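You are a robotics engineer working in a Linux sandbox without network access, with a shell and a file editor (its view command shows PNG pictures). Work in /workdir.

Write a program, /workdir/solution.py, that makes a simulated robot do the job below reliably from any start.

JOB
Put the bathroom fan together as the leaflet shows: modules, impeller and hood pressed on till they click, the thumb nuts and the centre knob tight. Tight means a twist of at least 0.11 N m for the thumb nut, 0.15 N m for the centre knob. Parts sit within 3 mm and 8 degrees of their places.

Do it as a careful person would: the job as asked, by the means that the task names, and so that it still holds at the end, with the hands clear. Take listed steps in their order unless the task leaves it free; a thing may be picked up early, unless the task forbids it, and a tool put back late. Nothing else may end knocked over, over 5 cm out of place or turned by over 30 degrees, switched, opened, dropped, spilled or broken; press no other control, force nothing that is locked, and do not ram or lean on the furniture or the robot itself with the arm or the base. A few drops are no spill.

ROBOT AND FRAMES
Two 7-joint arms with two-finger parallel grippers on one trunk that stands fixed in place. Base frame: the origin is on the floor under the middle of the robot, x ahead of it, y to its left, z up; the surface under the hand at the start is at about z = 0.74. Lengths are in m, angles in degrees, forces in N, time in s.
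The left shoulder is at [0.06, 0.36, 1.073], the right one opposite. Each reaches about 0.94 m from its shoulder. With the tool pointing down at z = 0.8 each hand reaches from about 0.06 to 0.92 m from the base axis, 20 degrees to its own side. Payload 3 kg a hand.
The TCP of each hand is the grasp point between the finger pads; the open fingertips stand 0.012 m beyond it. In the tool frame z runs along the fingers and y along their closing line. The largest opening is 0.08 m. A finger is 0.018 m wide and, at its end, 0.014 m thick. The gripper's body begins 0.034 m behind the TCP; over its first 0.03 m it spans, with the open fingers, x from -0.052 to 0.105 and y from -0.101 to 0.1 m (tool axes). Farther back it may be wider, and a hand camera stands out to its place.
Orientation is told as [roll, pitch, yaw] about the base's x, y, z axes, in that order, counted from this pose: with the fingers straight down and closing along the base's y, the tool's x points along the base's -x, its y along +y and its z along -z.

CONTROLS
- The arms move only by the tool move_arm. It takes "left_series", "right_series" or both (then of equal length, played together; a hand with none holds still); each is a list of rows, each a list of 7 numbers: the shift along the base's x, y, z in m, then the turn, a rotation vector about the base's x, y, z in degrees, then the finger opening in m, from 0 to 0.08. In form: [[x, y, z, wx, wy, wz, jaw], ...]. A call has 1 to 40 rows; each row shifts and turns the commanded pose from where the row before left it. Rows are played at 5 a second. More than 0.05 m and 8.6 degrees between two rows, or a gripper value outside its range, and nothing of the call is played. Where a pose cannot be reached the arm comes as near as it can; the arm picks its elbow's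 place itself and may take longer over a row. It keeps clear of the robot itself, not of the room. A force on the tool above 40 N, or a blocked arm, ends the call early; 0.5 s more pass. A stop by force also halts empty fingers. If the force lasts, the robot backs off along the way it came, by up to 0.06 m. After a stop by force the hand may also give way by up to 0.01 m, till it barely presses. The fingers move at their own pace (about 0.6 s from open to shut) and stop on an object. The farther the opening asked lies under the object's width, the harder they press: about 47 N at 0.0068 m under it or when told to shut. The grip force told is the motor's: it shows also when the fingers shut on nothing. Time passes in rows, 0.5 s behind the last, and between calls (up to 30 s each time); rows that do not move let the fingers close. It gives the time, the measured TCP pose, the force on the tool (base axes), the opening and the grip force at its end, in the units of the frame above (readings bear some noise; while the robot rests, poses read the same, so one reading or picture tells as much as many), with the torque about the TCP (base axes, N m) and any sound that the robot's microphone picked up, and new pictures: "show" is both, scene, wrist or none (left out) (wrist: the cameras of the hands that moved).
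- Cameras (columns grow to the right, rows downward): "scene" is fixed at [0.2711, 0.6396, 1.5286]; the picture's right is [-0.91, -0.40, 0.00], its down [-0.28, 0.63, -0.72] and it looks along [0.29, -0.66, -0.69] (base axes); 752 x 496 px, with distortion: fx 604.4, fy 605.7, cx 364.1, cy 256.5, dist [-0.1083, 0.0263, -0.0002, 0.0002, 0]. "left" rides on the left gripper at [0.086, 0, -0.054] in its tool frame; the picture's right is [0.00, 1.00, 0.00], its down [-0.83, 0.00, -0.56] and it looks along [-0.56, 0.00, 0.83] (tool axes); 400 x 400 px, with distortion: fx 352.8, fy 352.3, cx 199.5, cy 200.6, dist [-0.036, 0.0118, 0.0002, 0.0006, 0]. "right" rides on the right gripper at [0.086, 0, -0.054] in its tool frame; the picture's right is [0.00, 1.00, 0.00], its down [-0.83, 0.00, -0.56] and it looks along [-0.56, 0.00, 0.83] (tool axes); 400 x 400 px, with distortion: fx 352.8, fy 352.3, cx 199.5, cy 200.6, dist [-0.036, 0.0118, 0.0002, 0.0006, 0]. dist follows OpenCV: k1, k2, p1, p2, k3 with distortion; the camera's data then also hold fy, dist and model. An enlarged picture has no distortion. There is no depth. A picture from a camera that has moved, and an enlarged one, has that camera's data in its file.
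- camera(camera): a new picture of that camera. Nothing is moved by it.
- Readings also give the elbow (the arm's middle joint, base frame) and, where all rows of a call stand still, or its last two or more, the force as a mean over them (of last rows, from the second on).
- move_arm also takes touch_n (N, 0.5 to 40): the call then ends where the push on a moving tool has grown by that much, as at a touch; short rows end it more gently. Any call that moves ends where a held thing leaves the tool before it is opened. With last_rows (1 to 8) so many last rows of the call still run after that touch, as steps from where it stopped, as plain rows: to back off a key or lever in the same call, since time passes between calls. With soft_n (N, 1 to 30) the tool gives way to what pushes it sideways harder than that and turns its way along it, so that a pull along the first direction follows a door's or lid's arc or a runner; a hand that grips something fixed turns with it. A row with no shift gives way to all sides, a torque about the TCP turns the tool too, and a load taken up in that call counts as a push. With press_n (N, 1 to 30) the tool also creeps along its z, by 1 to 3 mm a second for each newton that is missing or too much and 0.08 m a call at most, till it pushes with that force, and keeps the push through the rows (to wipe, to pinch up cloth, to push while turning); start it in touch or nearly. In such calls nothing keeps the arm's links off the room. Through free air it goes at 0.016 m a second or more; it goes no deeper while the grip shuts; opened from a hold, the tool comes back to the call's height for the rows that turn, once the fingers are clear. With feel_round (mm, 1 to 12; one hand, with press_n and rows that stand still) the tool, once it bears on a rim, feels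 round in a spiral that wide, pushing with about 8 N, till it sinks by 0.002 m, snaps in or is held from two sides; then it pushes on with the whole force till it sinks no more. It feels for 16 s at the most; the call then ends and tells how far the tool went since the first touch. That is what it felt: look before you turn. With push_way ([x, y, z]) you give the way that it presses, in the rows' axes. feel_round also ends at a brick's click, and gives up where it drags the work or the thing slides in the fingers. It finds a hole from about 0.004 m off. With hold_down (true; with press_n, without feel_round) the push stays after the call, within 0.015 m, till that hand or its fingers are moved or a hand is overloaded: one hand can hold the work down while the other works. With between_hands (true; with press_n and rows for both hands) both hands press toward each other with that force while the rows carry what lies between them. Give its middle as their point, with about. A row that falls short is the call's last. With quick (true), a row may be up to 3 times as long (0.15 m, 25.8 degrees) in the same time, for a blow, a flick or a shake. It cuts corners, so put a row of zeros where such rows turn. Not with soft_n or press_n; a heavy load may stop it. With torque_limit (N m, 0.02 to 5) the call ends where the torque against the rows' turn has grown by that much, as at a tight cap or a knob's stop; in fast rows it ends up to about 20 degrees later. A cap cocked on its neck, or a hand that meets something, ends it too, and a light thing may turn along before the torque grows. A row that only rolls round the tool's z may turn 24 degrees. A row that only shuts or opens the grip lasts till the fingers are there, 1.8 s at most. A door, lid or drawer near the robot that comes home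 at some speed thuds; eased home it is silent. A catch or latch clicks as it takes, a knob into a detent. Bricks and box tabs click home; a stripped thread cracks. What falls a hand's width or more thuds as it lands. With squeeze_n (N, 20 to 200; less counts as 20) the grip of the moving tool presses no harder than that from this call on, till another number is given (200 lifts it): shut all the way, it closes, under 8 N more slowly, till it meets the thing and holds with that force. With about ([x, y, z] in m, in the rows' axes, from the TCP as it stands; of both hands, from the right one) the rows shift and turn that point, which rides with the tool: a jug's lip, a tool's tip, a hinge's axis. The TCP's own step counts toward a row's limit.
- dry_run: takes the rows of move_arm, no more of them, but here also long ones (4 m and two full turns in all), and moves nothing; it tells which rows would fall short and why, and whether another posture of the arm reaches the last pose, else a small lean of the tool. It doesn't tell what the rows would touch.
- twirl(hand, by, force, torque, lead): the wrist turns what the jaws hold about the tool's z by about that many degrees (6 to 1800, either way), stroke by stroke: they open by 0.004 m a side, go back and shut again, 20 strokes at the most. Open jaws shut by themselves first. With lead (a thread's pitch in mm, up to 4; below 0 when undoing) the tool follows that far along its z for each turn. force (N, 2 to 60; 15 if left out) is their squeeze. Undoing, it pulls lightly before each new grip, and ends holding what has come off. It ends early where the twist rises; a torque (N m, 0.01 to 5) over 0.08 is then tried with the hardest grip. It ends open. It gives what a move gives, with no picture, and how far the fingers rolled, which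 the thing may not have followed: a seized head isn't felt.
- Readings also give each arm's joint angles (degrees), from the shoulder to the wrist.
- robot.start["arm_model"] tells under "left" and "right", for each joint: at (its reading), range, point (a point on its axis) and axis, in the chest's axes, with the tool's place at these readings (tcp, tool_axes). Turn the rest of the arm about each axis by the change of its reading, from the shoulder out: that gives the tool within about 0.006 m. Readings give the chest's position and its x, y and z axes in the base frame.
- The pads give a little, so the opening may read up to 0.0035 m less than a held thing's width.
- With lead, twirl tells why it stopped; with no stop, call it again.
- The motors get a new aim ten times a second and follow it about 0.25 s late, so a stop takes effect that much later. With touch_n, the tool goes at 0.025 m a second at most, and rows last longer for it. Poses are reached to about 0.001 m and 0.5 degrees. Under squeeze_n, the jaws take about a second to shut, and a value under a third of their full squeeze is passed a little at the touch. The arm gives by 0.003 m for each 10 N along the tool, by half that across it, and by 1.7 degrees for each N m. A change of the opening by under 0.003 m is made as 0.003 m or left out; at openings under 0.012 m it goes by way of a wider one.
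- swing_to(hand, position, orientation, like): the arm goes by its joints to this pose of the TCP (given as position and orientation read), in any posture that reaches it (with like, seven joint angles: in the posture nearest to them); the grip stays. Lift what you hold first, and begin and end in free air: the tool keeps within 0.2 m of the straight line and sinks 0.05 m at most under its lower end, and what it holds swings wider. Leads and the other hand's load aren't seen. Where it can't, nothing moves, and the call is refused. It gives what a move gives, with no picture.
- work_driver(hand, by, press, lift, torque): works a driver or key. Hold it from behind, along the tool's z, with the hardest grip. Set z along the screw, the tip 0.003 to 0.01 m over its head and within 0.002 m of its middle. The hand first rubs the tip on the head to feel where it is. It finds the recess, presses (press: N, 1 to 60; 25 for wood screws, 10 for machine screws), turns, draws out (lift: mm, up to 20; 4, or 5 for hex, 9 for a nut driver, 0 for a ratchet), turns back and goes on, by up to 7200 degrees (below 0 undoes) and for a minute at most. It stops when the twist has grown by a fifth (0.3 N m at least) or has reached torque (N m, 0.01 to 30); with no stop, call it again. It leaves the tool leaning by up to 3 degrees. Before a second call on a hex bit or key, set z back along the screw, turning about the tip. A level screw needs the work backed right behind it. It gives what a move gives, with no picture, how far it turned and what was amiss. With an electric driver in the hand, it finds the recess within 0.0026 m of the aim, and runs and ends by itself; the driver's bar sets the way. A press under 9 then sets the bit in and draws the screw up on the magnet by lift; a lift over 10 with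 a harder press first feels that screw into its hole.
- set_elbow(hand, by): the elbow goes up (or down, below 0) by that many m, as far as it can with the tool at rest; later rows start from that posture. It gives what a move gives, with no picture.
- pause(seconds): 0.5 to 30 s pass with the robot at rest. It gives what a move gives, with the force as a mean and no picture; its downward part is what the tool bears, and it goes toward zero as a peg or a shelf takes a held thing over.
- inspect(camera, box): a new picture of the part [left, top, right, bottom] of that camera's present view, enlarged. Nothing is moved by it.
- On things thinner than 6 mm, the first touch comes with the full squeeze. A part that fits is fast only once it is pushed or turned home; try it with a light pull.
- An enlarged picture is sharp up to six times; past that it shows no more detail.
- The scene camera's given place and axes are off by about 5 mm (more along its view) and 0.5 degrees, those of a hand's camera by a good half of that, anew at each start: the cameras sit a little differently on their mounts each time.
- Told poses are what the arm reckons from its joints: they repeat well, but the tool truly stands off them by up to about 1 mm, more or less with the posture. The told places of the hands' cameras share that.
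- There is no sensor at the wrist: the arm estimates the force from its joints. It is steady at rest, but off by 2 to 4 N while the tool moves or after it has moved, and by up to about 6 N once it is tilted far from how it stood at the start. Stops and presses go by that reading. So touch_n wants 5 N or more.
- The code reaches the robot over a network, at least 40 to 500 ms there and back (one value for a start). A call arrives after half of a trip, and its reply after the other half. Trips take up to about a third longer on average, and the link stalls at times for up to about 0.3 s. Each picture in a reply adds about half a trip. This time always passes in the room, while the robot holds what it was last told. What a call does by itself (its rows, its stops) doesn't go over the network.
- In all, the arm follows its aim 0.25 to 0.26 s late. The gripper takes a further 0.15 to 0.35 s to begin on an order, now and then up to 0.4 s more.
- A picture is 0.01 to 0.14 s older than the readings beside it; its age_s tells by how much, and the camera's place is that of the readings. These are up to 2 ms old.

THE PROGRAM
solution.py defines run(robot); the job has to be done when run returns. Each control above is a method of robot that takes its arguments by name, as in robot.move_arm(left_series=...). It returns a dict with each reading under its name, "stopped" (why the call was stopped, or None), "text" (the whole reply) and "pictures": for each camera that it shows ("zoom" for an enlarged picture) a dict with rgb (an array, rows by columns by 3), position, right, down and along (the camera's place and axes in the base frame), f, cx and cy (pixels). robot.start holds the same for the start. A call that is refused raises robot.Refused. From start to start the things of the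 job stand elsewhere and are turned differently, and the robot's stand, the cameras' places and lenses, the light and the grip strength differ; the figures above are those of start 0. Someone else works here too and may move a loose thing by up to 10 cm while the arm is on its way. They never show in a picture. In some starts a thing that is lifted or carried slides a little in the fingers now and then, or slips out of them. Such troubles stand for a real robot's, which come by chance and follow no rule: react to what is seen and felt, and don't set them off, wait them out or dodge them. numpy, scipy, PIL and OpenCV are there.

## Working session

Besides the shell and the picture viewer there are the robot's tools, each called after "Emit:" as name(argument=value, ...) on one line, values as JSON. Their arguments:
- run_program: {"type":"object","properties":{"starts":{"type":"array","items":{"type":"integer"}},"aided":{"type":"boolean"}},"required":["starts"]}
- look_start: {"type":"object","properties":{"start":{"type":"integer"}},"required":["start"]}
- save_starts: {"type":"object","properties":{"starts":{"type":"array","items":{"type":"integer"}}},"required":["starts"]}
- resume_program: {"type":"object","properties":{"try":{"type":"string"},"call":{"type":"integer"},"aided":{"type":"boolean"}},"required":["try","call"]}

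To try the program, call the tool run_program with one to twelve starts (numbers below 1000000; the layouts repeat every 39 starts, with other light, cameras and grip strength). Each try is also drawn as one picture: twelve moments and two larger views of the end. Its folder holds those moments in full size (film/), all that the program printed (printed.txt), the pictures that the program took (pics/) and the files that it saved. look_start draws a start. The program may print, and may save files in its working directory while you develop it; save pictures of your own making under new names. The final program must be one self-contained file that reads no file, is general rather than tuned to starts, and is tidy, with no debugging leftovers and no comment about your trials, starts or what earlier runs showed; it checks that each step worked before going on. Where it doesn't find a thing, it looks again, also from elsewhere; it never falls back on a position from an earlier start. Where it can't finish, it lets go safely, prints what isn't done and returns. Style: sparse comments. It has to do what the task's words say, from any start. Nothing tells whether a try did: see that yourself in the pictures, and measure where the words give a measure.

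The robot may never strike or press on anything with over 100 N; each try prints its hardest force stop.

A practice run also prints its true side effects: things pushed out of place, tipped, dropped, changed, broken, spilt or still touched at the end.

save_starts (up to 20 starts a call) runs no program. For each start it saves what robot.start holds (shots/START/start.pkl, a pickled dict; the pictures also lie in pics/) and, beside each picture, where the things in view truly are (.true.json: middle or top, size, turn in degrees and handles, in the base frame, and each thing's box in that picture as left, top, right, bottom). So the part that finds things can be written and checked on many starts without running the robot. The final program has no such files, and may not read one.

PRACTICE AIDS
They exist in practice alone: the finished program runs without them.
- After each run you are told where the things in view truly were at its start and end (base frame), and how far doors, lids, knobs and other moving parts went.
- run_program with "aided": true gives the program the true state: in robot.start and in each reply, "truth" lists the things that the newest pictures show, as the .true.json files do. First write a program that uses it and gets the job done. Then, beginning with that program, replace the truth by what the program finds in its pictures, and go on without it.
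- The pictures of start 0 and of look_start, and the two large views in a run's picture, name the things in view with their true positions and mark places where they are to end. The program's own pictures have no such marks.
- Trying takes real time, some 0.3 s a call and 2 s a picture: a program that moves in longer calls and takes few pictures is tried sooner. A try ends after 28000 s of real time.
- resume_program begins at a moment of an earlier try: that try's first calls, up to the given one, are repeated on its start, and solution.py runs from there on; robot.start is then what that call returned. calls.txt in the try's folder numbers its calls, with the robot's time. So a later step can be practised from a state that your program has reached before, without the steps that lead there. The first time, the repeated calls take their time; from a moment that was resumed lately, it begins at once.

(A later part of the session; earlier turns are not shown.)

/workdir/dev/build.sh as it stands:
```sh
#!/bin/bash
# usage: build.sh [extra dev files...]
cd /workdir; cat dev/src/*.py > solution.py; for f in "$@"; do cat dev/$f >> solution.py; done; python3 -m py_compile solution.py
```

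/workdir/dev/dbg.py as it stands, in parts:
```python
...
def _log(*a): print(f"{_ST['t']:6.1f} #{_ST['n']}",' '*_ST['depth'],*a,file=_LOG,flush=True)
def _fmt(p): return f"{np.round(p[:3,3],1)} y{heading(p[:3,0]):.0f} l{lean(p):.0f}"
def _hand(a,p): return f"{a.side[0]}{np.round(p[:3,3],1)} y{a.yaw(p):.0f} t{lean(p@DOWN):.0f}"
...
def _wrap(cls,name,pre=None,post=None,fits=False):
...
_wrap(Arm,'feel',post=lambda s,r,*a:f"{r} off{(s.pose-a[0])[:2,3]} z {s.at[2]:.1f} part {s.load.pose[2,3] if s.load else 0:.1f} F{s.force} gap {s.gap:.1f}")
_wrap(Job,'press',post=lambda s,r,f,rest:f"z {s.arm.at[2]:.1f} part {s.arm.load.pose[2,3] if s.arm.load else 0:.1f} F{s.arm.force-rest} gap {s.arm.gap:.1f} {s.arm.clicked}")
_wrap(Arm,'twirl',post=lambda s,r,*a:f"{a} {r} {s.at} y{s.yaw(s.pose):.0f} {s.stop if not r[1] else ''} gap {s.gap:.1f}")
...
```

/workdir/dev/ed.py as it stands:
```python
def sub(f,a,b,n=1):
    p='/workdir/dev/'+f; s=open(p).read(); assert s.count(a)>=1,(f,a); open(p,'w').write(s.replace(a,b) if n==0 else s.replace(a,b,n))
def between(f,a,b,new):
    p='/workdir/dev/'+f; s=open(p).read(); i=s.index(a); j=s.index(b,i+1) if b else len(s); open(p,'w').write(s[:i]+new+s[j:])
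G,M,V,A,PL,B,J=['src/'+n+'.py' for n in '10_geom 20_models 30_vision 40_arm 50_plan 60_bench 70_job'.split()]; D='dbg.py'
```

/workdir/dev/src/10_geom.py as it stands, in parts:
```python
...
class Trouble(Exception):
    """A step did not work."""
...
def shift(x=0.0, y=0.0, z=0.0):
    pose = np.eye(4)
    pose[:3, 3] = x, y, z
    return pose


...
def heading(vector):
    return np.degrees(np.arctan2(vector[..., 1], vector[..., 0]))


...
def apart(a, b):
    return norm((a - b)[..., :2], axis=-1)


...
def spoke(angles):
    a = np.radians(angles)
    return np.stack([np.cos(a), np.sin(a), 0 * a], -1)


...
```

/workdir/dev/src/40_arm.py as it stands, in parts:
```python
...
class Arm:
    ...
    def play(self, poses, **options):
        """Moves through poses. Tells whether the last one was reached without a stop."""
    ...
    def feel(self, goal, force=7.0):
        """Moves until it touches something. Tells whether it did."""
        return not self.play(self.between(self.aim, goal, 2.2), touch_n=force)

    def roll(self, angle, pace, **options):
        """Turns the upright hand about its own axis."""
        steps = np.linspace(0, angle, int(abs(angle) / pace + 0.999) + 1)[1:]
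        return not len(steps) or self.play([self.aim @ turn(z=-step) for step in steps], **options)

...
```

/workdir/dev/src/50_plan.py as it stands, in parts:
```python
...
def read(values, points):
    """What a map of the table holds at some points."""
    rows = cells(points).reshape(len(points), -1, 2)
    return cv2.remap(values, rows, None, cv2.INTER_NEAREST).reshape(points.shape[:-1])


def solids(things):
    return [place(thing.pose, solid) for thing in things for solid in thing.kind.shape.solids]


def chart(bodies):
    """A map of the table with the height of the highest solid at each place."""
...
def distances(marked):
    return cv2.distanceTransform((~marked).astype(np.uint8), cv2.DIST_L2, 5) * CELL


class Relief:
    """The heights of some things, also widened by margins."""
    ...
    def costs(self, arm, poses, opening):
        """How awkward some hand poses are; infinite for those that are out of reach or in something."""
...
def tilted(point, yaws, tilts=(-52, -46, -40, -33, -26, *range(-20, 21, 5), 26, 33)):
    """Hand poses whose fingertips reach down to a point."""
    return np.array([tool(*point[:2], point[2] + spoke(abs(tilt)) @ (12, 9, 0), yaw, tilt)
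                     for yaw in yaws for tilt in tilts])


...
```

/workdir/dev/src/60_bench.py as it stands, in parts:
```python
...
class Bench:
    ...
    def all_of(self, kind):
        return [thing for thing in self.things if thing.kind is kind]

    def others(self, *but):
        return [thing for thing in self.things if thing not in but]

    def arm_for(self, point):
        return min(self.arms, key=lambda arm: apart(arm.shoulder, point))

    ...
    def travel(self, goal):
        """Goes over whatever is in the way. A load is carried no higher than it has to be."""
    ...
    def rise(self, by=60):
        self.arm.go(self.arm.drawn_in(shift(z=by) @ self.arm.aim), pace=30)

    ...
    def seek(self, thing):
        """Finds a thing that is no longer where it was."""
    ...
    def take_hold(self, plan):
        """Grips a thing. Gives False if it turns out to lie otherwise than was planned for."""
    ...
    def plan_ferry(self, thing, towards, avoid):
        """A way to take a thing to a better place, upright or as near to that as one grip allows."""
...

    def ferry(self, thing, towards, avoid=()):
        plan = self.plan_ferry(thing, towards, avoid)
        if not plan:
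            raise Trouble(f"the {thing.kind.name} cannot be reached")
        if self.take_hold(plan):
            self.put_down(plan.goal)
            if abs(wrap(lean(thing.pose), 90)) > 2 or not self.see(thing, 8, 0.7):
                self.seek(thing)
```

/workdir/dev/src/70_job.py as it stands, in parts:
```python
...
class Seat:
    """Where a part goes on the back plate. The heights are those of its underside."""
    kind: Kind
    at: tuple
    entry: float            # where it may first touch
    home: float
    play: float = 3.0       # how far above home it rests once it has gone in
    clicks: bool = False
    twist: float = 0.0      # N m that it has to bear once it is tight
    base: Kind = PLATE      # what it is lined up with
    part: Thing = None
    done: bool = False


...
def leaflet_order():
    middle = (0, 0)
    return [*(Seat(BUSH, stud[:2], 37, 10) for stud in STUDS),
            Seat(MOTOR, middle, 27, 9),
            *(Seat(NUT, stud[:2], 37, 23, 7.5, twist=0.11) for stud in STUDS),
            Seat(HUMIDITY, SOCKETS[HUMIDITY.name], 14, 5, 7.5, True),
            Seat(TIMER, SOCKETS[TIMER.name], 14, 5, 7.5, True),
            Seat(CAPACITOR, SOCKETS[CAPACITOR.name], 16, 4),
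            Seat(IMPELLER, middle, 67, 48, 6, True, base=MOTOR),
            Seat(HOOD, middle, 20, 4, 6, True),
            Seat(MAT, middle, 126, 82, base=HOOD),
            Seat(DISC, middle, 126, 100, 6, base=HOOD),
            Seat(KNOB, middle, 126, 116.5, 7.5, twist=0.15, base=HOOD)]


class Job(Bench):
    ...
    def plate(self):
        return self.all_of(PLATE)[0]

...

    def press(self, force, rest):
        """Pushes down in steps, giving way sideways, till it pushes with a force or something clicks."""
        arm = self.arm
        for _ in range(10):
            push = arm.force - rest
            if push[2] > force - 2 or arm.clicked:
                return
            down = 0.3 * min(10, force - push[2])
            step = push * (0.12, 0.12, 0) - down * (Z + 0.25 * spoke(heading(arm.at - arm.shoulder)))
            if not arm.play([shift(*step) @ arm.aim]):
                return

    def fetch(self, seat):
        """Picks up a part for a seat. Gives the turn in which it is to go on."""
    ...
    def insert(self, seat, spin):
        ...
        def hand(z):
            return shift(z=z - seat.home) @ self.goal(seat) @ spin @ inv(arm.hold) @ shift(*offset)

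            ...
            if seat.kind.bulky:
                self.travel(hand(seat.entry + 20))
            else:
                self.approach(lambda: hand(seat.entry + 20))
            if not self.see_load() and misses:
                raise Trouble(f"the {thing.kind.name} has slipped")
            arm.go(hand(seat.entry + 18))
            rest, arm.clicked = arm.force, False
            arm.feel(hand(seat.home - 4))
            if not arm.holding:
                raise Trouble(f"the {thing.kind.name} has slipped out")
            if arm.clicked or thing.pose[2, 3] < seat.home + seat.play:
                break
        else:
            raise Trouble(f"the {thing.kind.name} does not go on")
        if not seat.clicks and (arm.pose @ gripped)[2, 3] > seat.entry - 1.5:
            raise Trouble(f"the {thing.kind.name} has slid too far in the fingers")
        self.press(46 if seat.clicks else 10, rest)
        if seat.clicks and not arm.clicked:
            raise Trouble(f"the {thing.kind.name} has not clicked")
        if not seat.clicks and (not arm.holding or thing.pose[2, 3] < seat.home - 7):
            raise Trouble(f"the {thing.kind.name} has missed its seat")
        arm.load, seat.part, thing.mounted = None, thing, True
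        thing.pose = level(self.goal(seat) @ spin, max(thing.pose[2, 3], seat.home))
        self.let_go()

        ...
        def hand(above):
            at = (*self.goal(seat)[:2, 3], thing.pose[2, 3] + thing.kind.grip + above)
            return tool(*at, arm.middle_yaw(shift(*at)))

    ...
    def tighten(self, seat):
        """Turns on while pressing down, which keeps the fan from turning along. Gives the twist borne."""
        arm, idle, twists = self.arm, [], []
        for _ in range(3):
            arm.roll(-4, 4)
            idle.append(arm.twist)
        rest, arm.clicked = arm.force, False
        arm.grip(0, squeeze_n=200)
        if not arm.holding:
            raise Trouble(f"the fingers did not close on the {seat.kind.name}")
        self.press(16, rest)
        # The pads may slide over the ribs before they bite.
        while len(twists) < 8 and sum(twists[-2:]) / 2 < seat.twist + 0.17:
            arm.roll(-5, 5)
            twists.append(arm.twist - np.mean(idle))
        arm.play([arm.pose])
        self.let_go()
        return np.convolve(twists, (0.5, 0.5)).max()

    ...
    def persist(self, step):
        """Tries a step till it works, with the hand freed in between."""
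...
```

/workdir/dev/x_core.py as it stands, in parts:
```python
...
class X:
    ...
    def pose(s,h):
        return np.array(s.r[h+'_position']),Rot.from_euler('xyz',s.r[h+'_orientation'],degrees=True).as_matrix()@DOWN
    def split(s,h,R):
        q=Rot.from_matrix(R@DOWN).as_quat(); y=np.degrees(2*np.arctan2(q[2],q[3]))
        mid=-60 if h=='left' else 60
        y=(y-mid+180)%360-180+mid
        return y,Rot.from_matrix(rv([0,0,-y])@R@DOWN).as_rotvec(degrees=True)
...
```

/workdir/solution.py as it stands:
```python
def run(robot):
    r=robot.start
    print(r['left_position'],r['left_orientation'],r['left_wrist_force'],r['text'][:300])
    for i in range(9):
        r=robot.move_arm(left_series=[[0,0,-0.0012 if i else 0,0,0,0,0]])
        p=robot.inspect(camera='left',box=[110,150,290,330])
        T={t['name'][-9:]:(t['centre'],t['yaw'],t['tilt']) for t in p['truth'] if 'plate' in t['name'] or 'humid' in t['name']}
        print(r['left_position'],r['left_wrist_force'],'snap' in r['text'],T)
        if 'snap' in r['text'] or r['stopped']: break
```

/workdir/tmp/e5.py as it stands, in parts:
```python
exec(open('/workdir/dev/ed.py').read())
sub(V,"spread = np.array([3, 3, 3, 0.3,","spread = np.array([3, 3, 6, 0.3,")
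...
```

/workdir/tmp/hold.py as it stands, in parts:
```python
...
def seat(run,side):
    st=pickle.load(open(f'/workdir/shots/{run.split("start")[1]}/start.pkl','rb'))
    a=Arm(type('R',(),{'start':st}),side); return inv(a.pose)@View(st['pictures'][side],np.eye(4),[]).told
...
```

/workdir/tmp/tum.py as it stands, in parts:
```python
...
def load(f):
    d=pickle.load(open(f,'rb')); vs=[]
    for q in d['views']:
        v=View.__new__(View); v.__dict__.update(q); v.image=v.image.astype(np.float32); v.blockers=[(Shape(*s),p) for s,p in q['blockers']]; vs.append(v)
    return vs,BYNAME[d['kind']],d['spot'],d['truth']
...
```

```bash
cd /workdir; cat > tmp/e.py <<'E'
exec(open('/workdir/dev/ed.py').read())
sub(J,"""    clicks: bool = False
    twist""","""    clicks: bool = False
    touch: float = 7.0      # N with which it is felt in
    twist""")
sub(J,"SOCKETS[HUMIDITY.name], 14, 5, 7.5, True)","SOCKETS[HUMIDITY.name], 14, 5, 7.5, True, touch=14)")
sub(J,"SOCKETS[TIMER.name], 14, 5, 7.5, True)","SOCKETS[TIMER.name], 14, 5, 7.5, True, touch=14)")
sub(J,"arm.feel(hand(seat.home - 4))","arm.feel(hand(seat.home - 4), seat.touch)")
sub(J,'''    def press(self, force, rest):
        """Pushes down in steps, giving way sideways, till it pushes with a force or something clicks."""
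        arm = self.arm
        for _ in range(10):
            push = arm.force - rest
            if push[2] > force - 2 or arm.clicked:
                return
            down = 0.3 * min(10, force - push[2])
            step = push * (0.12, 0.12, 0) - down * (Z + 0.25 * spoke(heading(arm.at - arm.shoulder)))
            if not arm.play([shift(*step) @ arm.aim]):
                return

''','')
sub(J,"self.press(46","arm.press(46")
sub(J,"self.press(16","arm.press(16")
sub(A,'''    def roll(self''','''    def press(self, force, rest):
        """Pushes down in steps, giving way sideways, till it pushes with a force or something clicks."""
        for _ in range(10):
            push = self.force - rest
            if push[2] > force - 2 or self.clicked:
                return
            down = 0.3 * min(10, force - push[2])
            step = push * (0.12, 0.12, 0) - down * (Z + 0.25 * spoke(heading(self.at - self.shoulder)))
            if not self.play([shift(*step) @ self.aim]):
                return

    def roll(self''')
sub(B,'''    def ferry(self, thing, towards, avoid=()):
        plan = self.plan_ferry(thing, towards, avoid)
        if not plan:
            raise Trouble(f"the {thing.kind.name} cannot be reached")
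        if self.take_hold(plan):
''','''    def draw_in(self, thing, by=70):
        """Drags a wide thing that lies too far out for a grip, with the shut fingertips on its near side."""
        self.use(self.arm_for(thing.middle))
        arm, own, relief = self.arm, chart(solids([thing])), Relief(self.others(thing))
        inward = spoke(heading(arm.shoulder - thing.middle))
        spots, step = thing.middle + np.outer(range(0, 130, 2), inward), shift(*by * inward)
        spot = spots[read(distances(own == 0), spots) > 12][-1]
        poses = tilted((*spot[:2], read(own, spot[None])[0]), range(0, 360, 15))
        cost = np.maximum(relief.costs(arm, poses, 0), relief.costs(arm, step @ poses, 0))
        if np.isinf(cost.min()):
            raise Trouble(f"the {thing.kind.name} is out of reach")
        arm.jaw = 0
        self.travel(shift(z=20) @ poses[cost.argmin()])
        rest, arm.clicked = arm.force, False
        arm.feel(shift(z=-4) @ poses[cost.argmin()])
        arm.press(10, rest)
        arm.play(arm.between(arm.aim, step @ arm.aim, 8))
        thing.pose, arm.jaw = step @ thing.pose, 0
        self.rise()
        self.seek(thing)

    def ferry(self, thing, towards, avoid=()):
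        plan = self.plan_ferry(thing, towards, avoid)
        if not plan and thing.kind.bulky and thing.stands:
            self.draw_in(thing)
        elif not plan:
            raise Trouble(f"the {thing.kind.name} cannot be reached")
        elif self.take_hold(plan):
''')
sub(B,"thing.pose, arm.jaw = step @ thing.pose, 0","thing.pose = step @ thing.pose")
sub(D,"""_wrap(Job,'press',post=lambda s,r,f,rest:f"z {s.arm.at[2]:.1f} part {s.arm.load.pose[2,3] if s.arm.load else 0:.1f} F{s.arm.force-rest} gap {s.arm.gap:.1f} {s.arm.clicked}")""",
"""_wrap(Arm,'press',post=lambda s,r,f,rest:f"z {s.at[2]:.1f} part {s.load.pose[2,3] if s.load else 0:.1f} F{s.force-rest} gap {s.gap:.1f} {s.clicked}")
_wrap(Bench,'draw_in',lambda s,t,*a:t.kind.name+' '+_fmt(t.pose)+f" far {apart(t.middle,s.arm_for(t.middle).shoulder):.0f}")""")
E
python3 tmp/e.py; cat > dev/t32.py <<'E'

_pl0=Arm.play
def _play(s,poses,**o):
    r=_pl0(s,poses,**o); _log('   play',len(poses),_hand(s,poses[-1]),'at',s.at,'F',s.force,_ST['r']['text'].split('\n')[0][:400] if s.stop else ''); return r
def _assemble(s):
    s.persist(s.survey)
    Arm.play=_play
    for kind in (IMPELLER,MAT):
        for i in range(3):
            t=s.all_of(kind)[0]; far=apart(t.middle,s.arm_for(t.middle).shoulder)
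            if far>888: break
            s.persist(lambda: s.draw_in(s.all_of(kind)[0],far-895))
        for i in range(3):
            t=s.all_of(kind)[0]; far=apart(t.middle,s.arm_for(t.middle).shoulder); _log('FAR',kind.name,far)
            if far<800: break
            s.persist(lambda: s.ferry(s.all_of(kind)[0],s.plate.middle))
    s.persist(lambda: s.draw_in(s.all_of(DISC)[0],30))
    s.persist(lambda: s.draw_in(s.all_of(HOOD)[0],30))
Job.assemble=_assemble
E
dev/build.sh dbg.py t32.py; cat dev/src/10_geom.py | sed -n 95,141p
```

```text
    return norm((a - b)[..., :2], axis=-1)


def excess(value, limit):
    return np.maximum(value - limit, 0)


def spoke(angles):
    a = np.radians(angles)
    return np.stack([np.cos(a), np.sin(a), 0 * a], -1)


def block(xs, ys, zs):
    return np.array(list(itertools.product(xs, ys, zs)), float)


def lattice(xs, ys, zs, step):
    """Points all over the surface of a block."""
    points = block(*(np.linspace(a, b, int(np.ceil((b - a) / step)) + 1) for a, b in (xs, ys, zs)))
    return points[np.any((points == points.min(0)) | (points == points.max(0)), 1)]


def drum(radius, low, high, at=(0, 0), n=16):
    rim = spoke(np.arange(n) * 360 / n) * radius + (*at[:2], 0)
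    return np.vstack([rim + low * Z, rim + high * Z])


class Shape:
    """A body made of convex solids, each given by its corners."""

    def __init__(self, *solids):
        self.solids = solids
        self.faces = [np.unique(ConvexHull(solid).equations.round(4), axis=0) for solid in solids]
        self.corners = np.vstack(solids)
        self.middle = (self.corners.min(0) + self.corners.max(0)) / 2
        self.radius = norm(self.corners - self.middle, axis=1).max()

    def hides(self, pose, points, eye):
        """Which points the body keeps from the eye. Its own skin hides nothing."""
        points, eye = place(inv(pose), points), place(inv(pose), eye)
        hidden = np.zeros(len(points), bool)
        for faces in self.faces:
            a, b = (p @ faces[:, :3].T + faces[:, 3] + 0.9 for p in (points, eye))
            crossing = a / np.where(a == b, 1, a - b)
            enter = np.where(a > 0, np.where(b > 0, 1, crossing), 0).max(1)
            hidden |= enter < np.where((a <= 0) & (b > 0), crossing, 1).min(1)
        return hidden
```

Emit:
run_program(starts=[1122,1116], aided=true)

```text
start 1122: the program ran to its end; ended at 468 s after 243 calls; force stops 0; side effects: none; picture: runs/065_start1122/film.png
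truly, at the start (base frame, m): fan back plate middle [0.744, -0.053, 0.758], turned -175.0 degrees; rubber bush middle [0.705, 0.256, 0.745], turned -79.0 degrees; rubber bush middle [0.588, 0.286, 0.745], turned 20.0 degrees; rubber bush middle [0.649, 0.206, 0.745], turned 35.0 degrees; fan motor middle [0.773, 0.154, 0.769], turned 81.0 degrees; capacitor middle [0.865, 0.188, 0.757], turned 177.0 degrees; filter mat middle [0.786, -0.474, 0.748], turned -11.0 degrees; front disc middle [0.597, -0.294, 0.748], turned -95.0 degrees; thumb nut middle [0.593, 0.091, 0.746], turned 165.0 degrees; thumb nut middle [0.67, 0.1, 0.746], turned -23.0 degrees; thumb nut middle [0.756, 0.364, 0.746], turned 57.0 degrees; impeller middle [0.878, 0.316, 0.753], turned 173.0 degrees; timer module middle [0.601, 0.145, 0.751], turned 117.0 degrees; humidity module middle [0.625, 0.423, 0.751], turned -139.0 degrees; fan hood middle [0.79, -0.284, 0.801], turned -83.0 degrees; centre knob middle [0.589, -0.535, 0.749], turned -74.0 degrees
truly, at the end (base frame, m): fan back plate middle [0.744, -0.053, 0.758], turned -175.0 degrees; rubber bush middle [0.705, 0.256, 0.745], turned -79.0 degrees; rubber bush middle [0.588, 0.286, 0.745], turned 20.0 degrees; rubber bush middle [0.649, 0.206, 0.745], turned 35.0 degrees; fan motor middle [0.773, 0.154, 0.769], turned 81.0 degrees; capacitor middle [0.865, 0.188, 0.757], turned 177.0 degrees; filter mat middle [0.73, -0.511, 0.748], turned 16.0 degrees; front disc middle [0.567, -0.297, 0.748], turned -95.0 degrees; thumb nut middle [0.593, 0.091, 0.746], turned 165.0 degrees; thumb nut middle [0.67, 0.1, 0.746], turned -23.0 degrees; thumb nut middle [0.756, 0.364, 0.746], turned 57.0 degrees; impeller middle [0.57, -0.059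, 0.753], turned 101.0 degrees; timer module middle [0.601, 0.145, 0.751], turned 117.0 degrees; humidity module middle [0.625, 0.423, 0.751], turned -139.0 degrees; fan hood middle [0.759, -0.286, 0.801], turned -83.0 degrees; centre knob middle [0.589, -0.535, 0.749], turned -74.0 degrees
not done: rubber bush, rubber bush, rubber bush, motor, thumb nut, thumb nut, thumb nut, humidity module, timer module, capacitor, impeller, hood, filter mat, front disc, centre knob

start 1116: the program ran to its end; ended at 478 s after 246 calls; force stops 0; side effects: none; picture: runs/065_start1116/film.png
truly, at the start (base frame, m): fan back plate middle [0.616, -0.156, 0.758], turned -165.0 degrees; rubber bush middle [0.727, 0.197, 0.745], turned -97.0 degrees; rubber bush middle [0.599, 0.051, 0.745], turned -25.0 degrees; rubber bush middle [0.634, 0.048, 0.745], turned 4.0 degrees; fan motor middle [0.826, -0.029, 0.769], turned -168.0 degrees; capacitor middle [0.831, 0.249, 0.757], turned -78.0 degrees; filter mat middle [0.752, -0.62, 0.748], turned 136.0 degrees; front disc middle [0.599, -0.386, 0.748], turned -93.0 degrees; thumb nut middle [0.754, 0.077, 0.746], turned -113.0 degrees; thumb nut middle [0.779, -0.208, 0.746], turned 102.0 degrees; thumb nut middle [0.557, 0.271, 0.746], turned 23.0 degrees; impeller middle [0.866, 0.332, 0.753], turned -10.0 degrees; timer module middle [0.689, 0.028, 0.751], turned 109.0 degrees; humidity module middle [0.546, 0.059, 0.751], turned 141.0 degrees; fan hood middle [0.78, -0.368, 0.801], turned -90.0 degrees; centre knob middle [0.576, -0.507, 0.749], turned 79.0 degrees
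truly, at the end (base frame, m): fan back plate middle [0.616, -0.156, 0.758], turned -165.0 degrees; rubber bush middle [0.727, 0.197, 0.745], turned -97.0 degrees; rubber bush middle [0.599, 0.051, 0.745], turned -25.0 degrees; rubber bush middle [0.634, 0.048, 0.745], turned 4.0 degrees; fan motor middle [0.826, -0.029, 0.769], turned -168.0 degrees; capacitor middle [0.831, 0.249, 0.757], turned -78.0 degrees; filter mat middle [0.7, -0.59, 0.748], turned 176.0 degrees; front disc middle [0.57, -0.385, 0.748], turned -93.0 degrees; thumb nut middle [0.754, 0.077, 0.746], turned -113.0 degrees; thumb nut middle [0.779, -0.208, 0.746], turned 102.0 degrees; thumb nut middle [0.557, 0.271, 0.746], turned 23.0 degrees; impeller middle [0.62, 0.16, 0.753], turned -60.0 degrees; timer module middle [0.689, 0.028, 0.751], turned 109.0 degrees; humidity module middle [0.546, 0.059, 0.751], turned 141.0 degrees; fan hood middle [0.75, -0.366, 0.801], turned -90.0 degrees; centre knob middle [0.576, -0.507, 0.749], turned 79.0 degrees
not done: rubber bush, rubber bush, rubber bush, motor, thumb nut, thumb nut, thumb nut, humidity module, timer module, capacitor, impeller, hood, filter mat, front disc, centre knob
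```

```bash
cd /workdir; for s in 1122 1116; do echo == $s; n=$(grep -n "draw_in" runs/065_start$s/log.txt | head -1 | cut -d: -f1); tail -n +$n runs/065_start$s/log.txt | grep -E "draw_in|FAR|feel|press|!!|examine|take_hold|>|play (9|1[0-9]) .* t(2|3|4|5)" | cut -c1-170; done
```

```text
== 1122
 111.8 #71  draw_in impeller [878.9 317.3   0. ] y0 l0 far 820
 123.3 #73      play 17 l[843.  319.2  49.2] y-0 t26 at [842.1 319.   48.9] F [0.5 0.8 2.5] 
 126.4 #74       play 11 l[843.  319.2  25.2] y-0 t26 at [843.3 319.3  28.4] F [-1.6  0.5  7.7] 
 126.4 #74   feel False off[0.3 0.1] z 28.4 part 0.0 F[-1.6  0.5  7.7] gap 0.0
 129.6 #77   press z 27.6 part 0.0 F[-1.9 -1.   8.5] gap 0.0 False
 132.5 #78      play 10 l[916.7 315.4  21.9] y0 t26 at [917.1 314.7  27.8] F [-3.2 -1.9  9.9] 
 154.7 #95     examine [952.  310.4   0. ] y-91 l0
 154.7 #95  FAR impeller 893.4029996651653
 154.7 #95   draw_in impeller [952.  310.4   0. ] y-91 l0 far 893
 161.2 #96       play 9 l[916.1 312.4  49.2] y0 t26 at [916.1 312.8  49. ] F [-0.6 -1.   1.9] 
 164.2 #97        play 11 l[916.1 312.4  25.2] y0 t26 at [916.9 312.2  28.9] F [-2.3 -2.4  5.6] 
 164.2 #97    feel False off[ 0.8 -0.2] z 28.9 part 0.0 F[-2.3 -2.4  5.6] gap 0.0
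 168.8 #101    press z 27.5 part 0.0 F[-0.4 -0.6  8.7] gap 0.0 False
 171.5 #102       play 9 l[844.2 315.6  20.1] y0 t26 at [846.2 315.8  27.6] F [ 4.2 -1.8 10.8] 
 190.9 #115          play 16 l[878.2 298.4 188.2] y-135 t24 at [878.1 297.8 188.5] F [-1.4 -1.3 -0.8] 
 200.3 #120      examine [879.1 313.9   0. ] y-138 l0
 200.3 #120  FAR impeller 820.4030450627993
 200.3 #120   take_hold impeller l[879.1 313.9  30.4] y-10 t15 cost 81
 213.2 #124   take_hold True hold [ 8.4 -0.1 28.9] gap 32.9 J[ 4 69 -1 57  4 39 -9]
 222.2 #127    feel True off[ 0.6 -0.4] z 29.5 part -0.4 F[-0.6 -1.5  0.2] gap 32.9
 226.1 #131  FAR impeller 590.6805577507806
 226.1 #131  draw_in filter mat [ 787.  -476.1    0. ] y0 l0 far 736
 237.2 #133      play 13 r[ 739.6 -468.5   39.2] y30 t33 at [ 739.2 -468.3   39.9] F [-0.5  0.4  0.4] 
 240.6 #134       play 12 r[ 739.6 -468.5   15.2] y30 t33 at [ 739.4 -469.    20.7] F [-1.3  2.1  1. ] clock: 240.6
 240.6 #134   feel True off[-0.2 -0.5] z 20.7 part 0.0 F[-1.3  2.1  1. ] gap 0.0
 241.7 #135   press z 20.9 part 0.0 F[-2.4  2.3  9.1] gap 0.0 False
 270.3 #152     examine [ 942.2 -500.8    0. ] y-11 l0
 270.3 #152  FAR filter mat 893.3781675184832
 270.3 #152   draw_in filter mat [ 942.2 -500.8    0. ] y-11 l0 far 893
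 276.8 #153       play 9 r[ 896.8 -493.6   38.9] y15 t26 at [ 896.4 -493.7   38.3] F [-1.4  0.6  1. ] 
 280.3 #154        play 11 r[ 896.8 -493.6   14.9] y15 t26 at [ 898.3 -494.2   20.7] F [ 0.8 -1.9  0.5] clock: 280.3
 280.3 #154    feel True off[ 1.5 -0.6] z 20.7 part 0.0 F[ 0.8 -1.9  0.5] gap 0.0
 283.6 #157    press z 20.4 part 0.0 F[ 1.9 -0.2  8.7] gap 0.0 False
 286.2 #158       play 9 r[ 828.8 -483.8   14.6] y15 t26 at [ 829.1 -483.8   20.5] F [2.4 0.7 7.1] 
 313.1 #175      examine [ 873.9 -491.3    0. ] y-12 l0
 313.1 #175  FAR filter mat 824.4385988451921
 313.1 #175   take_hold filter mat r[ 873.9 -491.3   19.9] y0 t15 cost 38
 326.7 #179   take_hold True hold [ 5.4  0.  19.4] gap 46.2 J[-11  72   3  54   0  39 -11]
 333.2 #182    feel True off[ 0.6 -0.8] z 19.8 part 0.0 F[-0.5 -0.2  2.5] gap 46.2
 337.0 #186  FAR filter mat 686.4124202600552
 337.0 #186  draw_in front disc [ 595.9 -293.2    0. ] y0 l0 far 540
 346.2 #188   feel True off[-0.3  0.3] z 16.1 part 0.0 F[-1.  -0.4 -0.2] gap 0.4
 347.3 #189   press z 16.0 part 0.0 F[ 0.2 -1.1  8.8] gap 0.4 False
 382.3 #212     examine [ 566.9 -297.2    0. ] y144 l0
 382.3 #212  draw_in hood [ 788.8 -284.5    0. ] y7 l0 far 733
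 393.0 #214   feel True off[ 0.5 -0.3] z 90.6 part 0.0 F[-1.6  0.2  0.5] gap 0.4
 396.2 #217   press z 90.6 part 0.0 F[ 0.4 -0.2  8.9] gap 0.3 False
 452.1 #240     examine [ 759.1 -286.6    0. ] y7 l0
== 1116
 123.2 #76  draw_in impeller [866.1 333.5   0. ] y0 l0 far 807
 136.1 #78      play 16 l[830.1 334.7  49.2] y0 t26 at [830.8 334.3  49.3] F [-0.8  0.3 -1.4] 
 139.2 #79       play 11 l[830.1 334.7  25.2] y0 t26 at [831.2 334.5  27.5] F [1.6 0.1 3.4] 
 139.2 #79   feel False off[ 1.1 -0.2] z 27.5 part 0.0 F[1.6 0.1 3.4] gap 0.0
 141.5 #81   press z 27.0 part 0.0 F[ 0.9 -0.2  9. ] gap 0.0 False
 144.8 #82      play 12 l[918.4 331.7  22.8] y-0 t26 at [919.6 331.6  27. ] F [-1.5 -0.7  5.4] 
 168.5 #99     examine [953.8 329.8   0. ] y-80 l0
 168.5 #99  FAR impeller 894.3412416166445
 168.5 #99   draw_in impeller [953.8 329.8   0. ] y-80 l0 far 894
 174.2 #100       play 9 l[917.9 331.   49.2] y-0 t26 at [917.7 332.1  49.7] F [-0.1 -0.7 -1.8] 
 177.5 #101        play 12 l[917.9 331.   25.2] y-0 t26 at [918.1 330.9  26.5] F [ 0.1 -2.8  0.1] 
 177.5 #101    feel False off[ 0.2 -0.1] z 26.5 part 0.0 F[ 0.1 -2.8  0.1] gap 0.0
 182.0 #105    press z 24.9 part 0.0 F[-2.1 -0.2  8.4] gap 0.0 False
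 184.7 #106       play 9 l[846.6 332.6  19.1] y0 t26 at [847.3 333.2  23.4] F [2.2 0.  4.3] 
 202.1 #117          play 14 l[878.5 324.  181.9] y-120 t24 at [878.9 323.9 181.9] F [ 0.6  0.9 -1.2] 
 211.0 #122      examine [886.3 333.2   0. ] y-43 l0
 211.0 #122  FAR impeller 826.7108669472246
 211.0 #122   take_hold impeller l[886.3 333.2  30.4] y-10 t15 cost 98
 224.1 #126   take_hold True hold [ 8.3  0.1 29.7] gap 32.9 J[  2  71  -1  54   4  41 -11]
 232.2 #129    feel True off[ 1.3 -0.2] z 30.8 part 0.3 F[ 0.3 -0.3  1.3] gap 32.9
 236.3 #133  FAR impeller 594.4217408982099
 236.3 #133  draw_in filter mat [ 754.5 -619.9    0. ] y0 l0 far 742
 246.1 #135      play 13 r[ 709.5 -603.1   38.9] y-15 t26 at [ 710.5 -602.9   40. ] F [-1.1  0.2 -1.6] 
 249.6 #136       play 12 r[ 709.5 -603.1   14.9] y-15 t26 at [ 709.7 -603.1   20.1] F [ 0.  -0.1 -0.9] clock: 249.6
 249.6 #136   feel True off[ 0.2 -0. ] z 20.1 part 0.0 F[ 0.  -0.1 -0.9] gap 0.0
 254.1 #140   press z 20.0 part 0.0 F[-2.4  0.  11.7] gap 0.0 False
 281.8 #156     examine [ 898.8 -675.6    0. ] y-26 l0
 281.8 #156  FAR filter mat 896.1832103403372
 281.8 #156   draw_in filter mat [ 898.8 -675.6    0. ] y-26 l0 far 896
 288.4 #157       play 9 r[ 853.8 -658.7   38.9] y-15 t26 at [ 854.5 -658.2   39.2] F [-1.   0.2 -1.8] 
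 291.6 #158        play 11 r[ 853.8 -658.7   14.9] y-15 t26 at [ 855.4 -658.5   19.9] F [-0.3 -1.   0. ] clock: 291.6
 291.6 #158    feel True off[1.6 0.2] z 19.9 part 0.0 F[-0.3 -1.   0. ] gap 0.0
 296.1 #162    press z 20.0 part 0.0 F[-1.   0.   9.2] gap 0.0 False
 298.8 #163       play 9 r[ 789.  -633.6   14.1] y-15 t26 at [ 789.3 -634.9   20. ] F [ 0.  -0.3  7. ] 
 325.8 #180      examine [ 831.3 -651.1    0. ] y-101 l0
 325.8 #180  FAR filter mat 824.4427139358324
 325.8 #180   take_hold filter mat r[ 831.3 -651.1   19.9] y-20 t15 cost 32
 339.0 #184   take_hold True hold [ 5.2 -0.1 19. ] gap 46.8 J[-20  72  -1  54   2  39  -2]
 345.5 #187    feel True off[-0.   0.1] z 19.5 part -0.0 F[-0.1 -1.3  0.5] gap 46.8
 349.8 #191  FAR filter mat 680.6092662338981
 349.8 #191  draw_in front disc [ 599.7 -384.8    0. ] y0 l0 far 540
 358.9 #193   feel True off[0.4 0.3] z 15.8 part 0.0 F[ 1.1 -0.5  0.8] gap 0.0
 360.0 #194   press z 15.7 part 0.0 F[ 2.  -1.5  8.3] gap 0.0 False
 394.6 #216     examine [ 569.9 -383.8    0. ] y-25 l0
 394.6 #216  draw_in hood [ 780.2 -366.7    0. ] y0 l0 far 720
 405.4 #218   feel False off[0.3 0.4] z 90.3 part 0.0 F[1.3 0.5 5.4] gap 0.0
 407.7 #220   press z 90.3 part 0.0 F[-0.1  1.7  9.2] gap 0.0 False
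 463.0 #243     examine [ 750.4 -365.6    0. ] y0 l0
```

```bash
cd /workdir; cp -r dev/src dev/old/src_066; dev/build.sh; wc -l solution.py; awk 'length>120' solution.py | wc -l; grep -n -i -E "truth|dbg|debug|open\(|pickle" solution.py
```

```text
1794 solution.py
0
```

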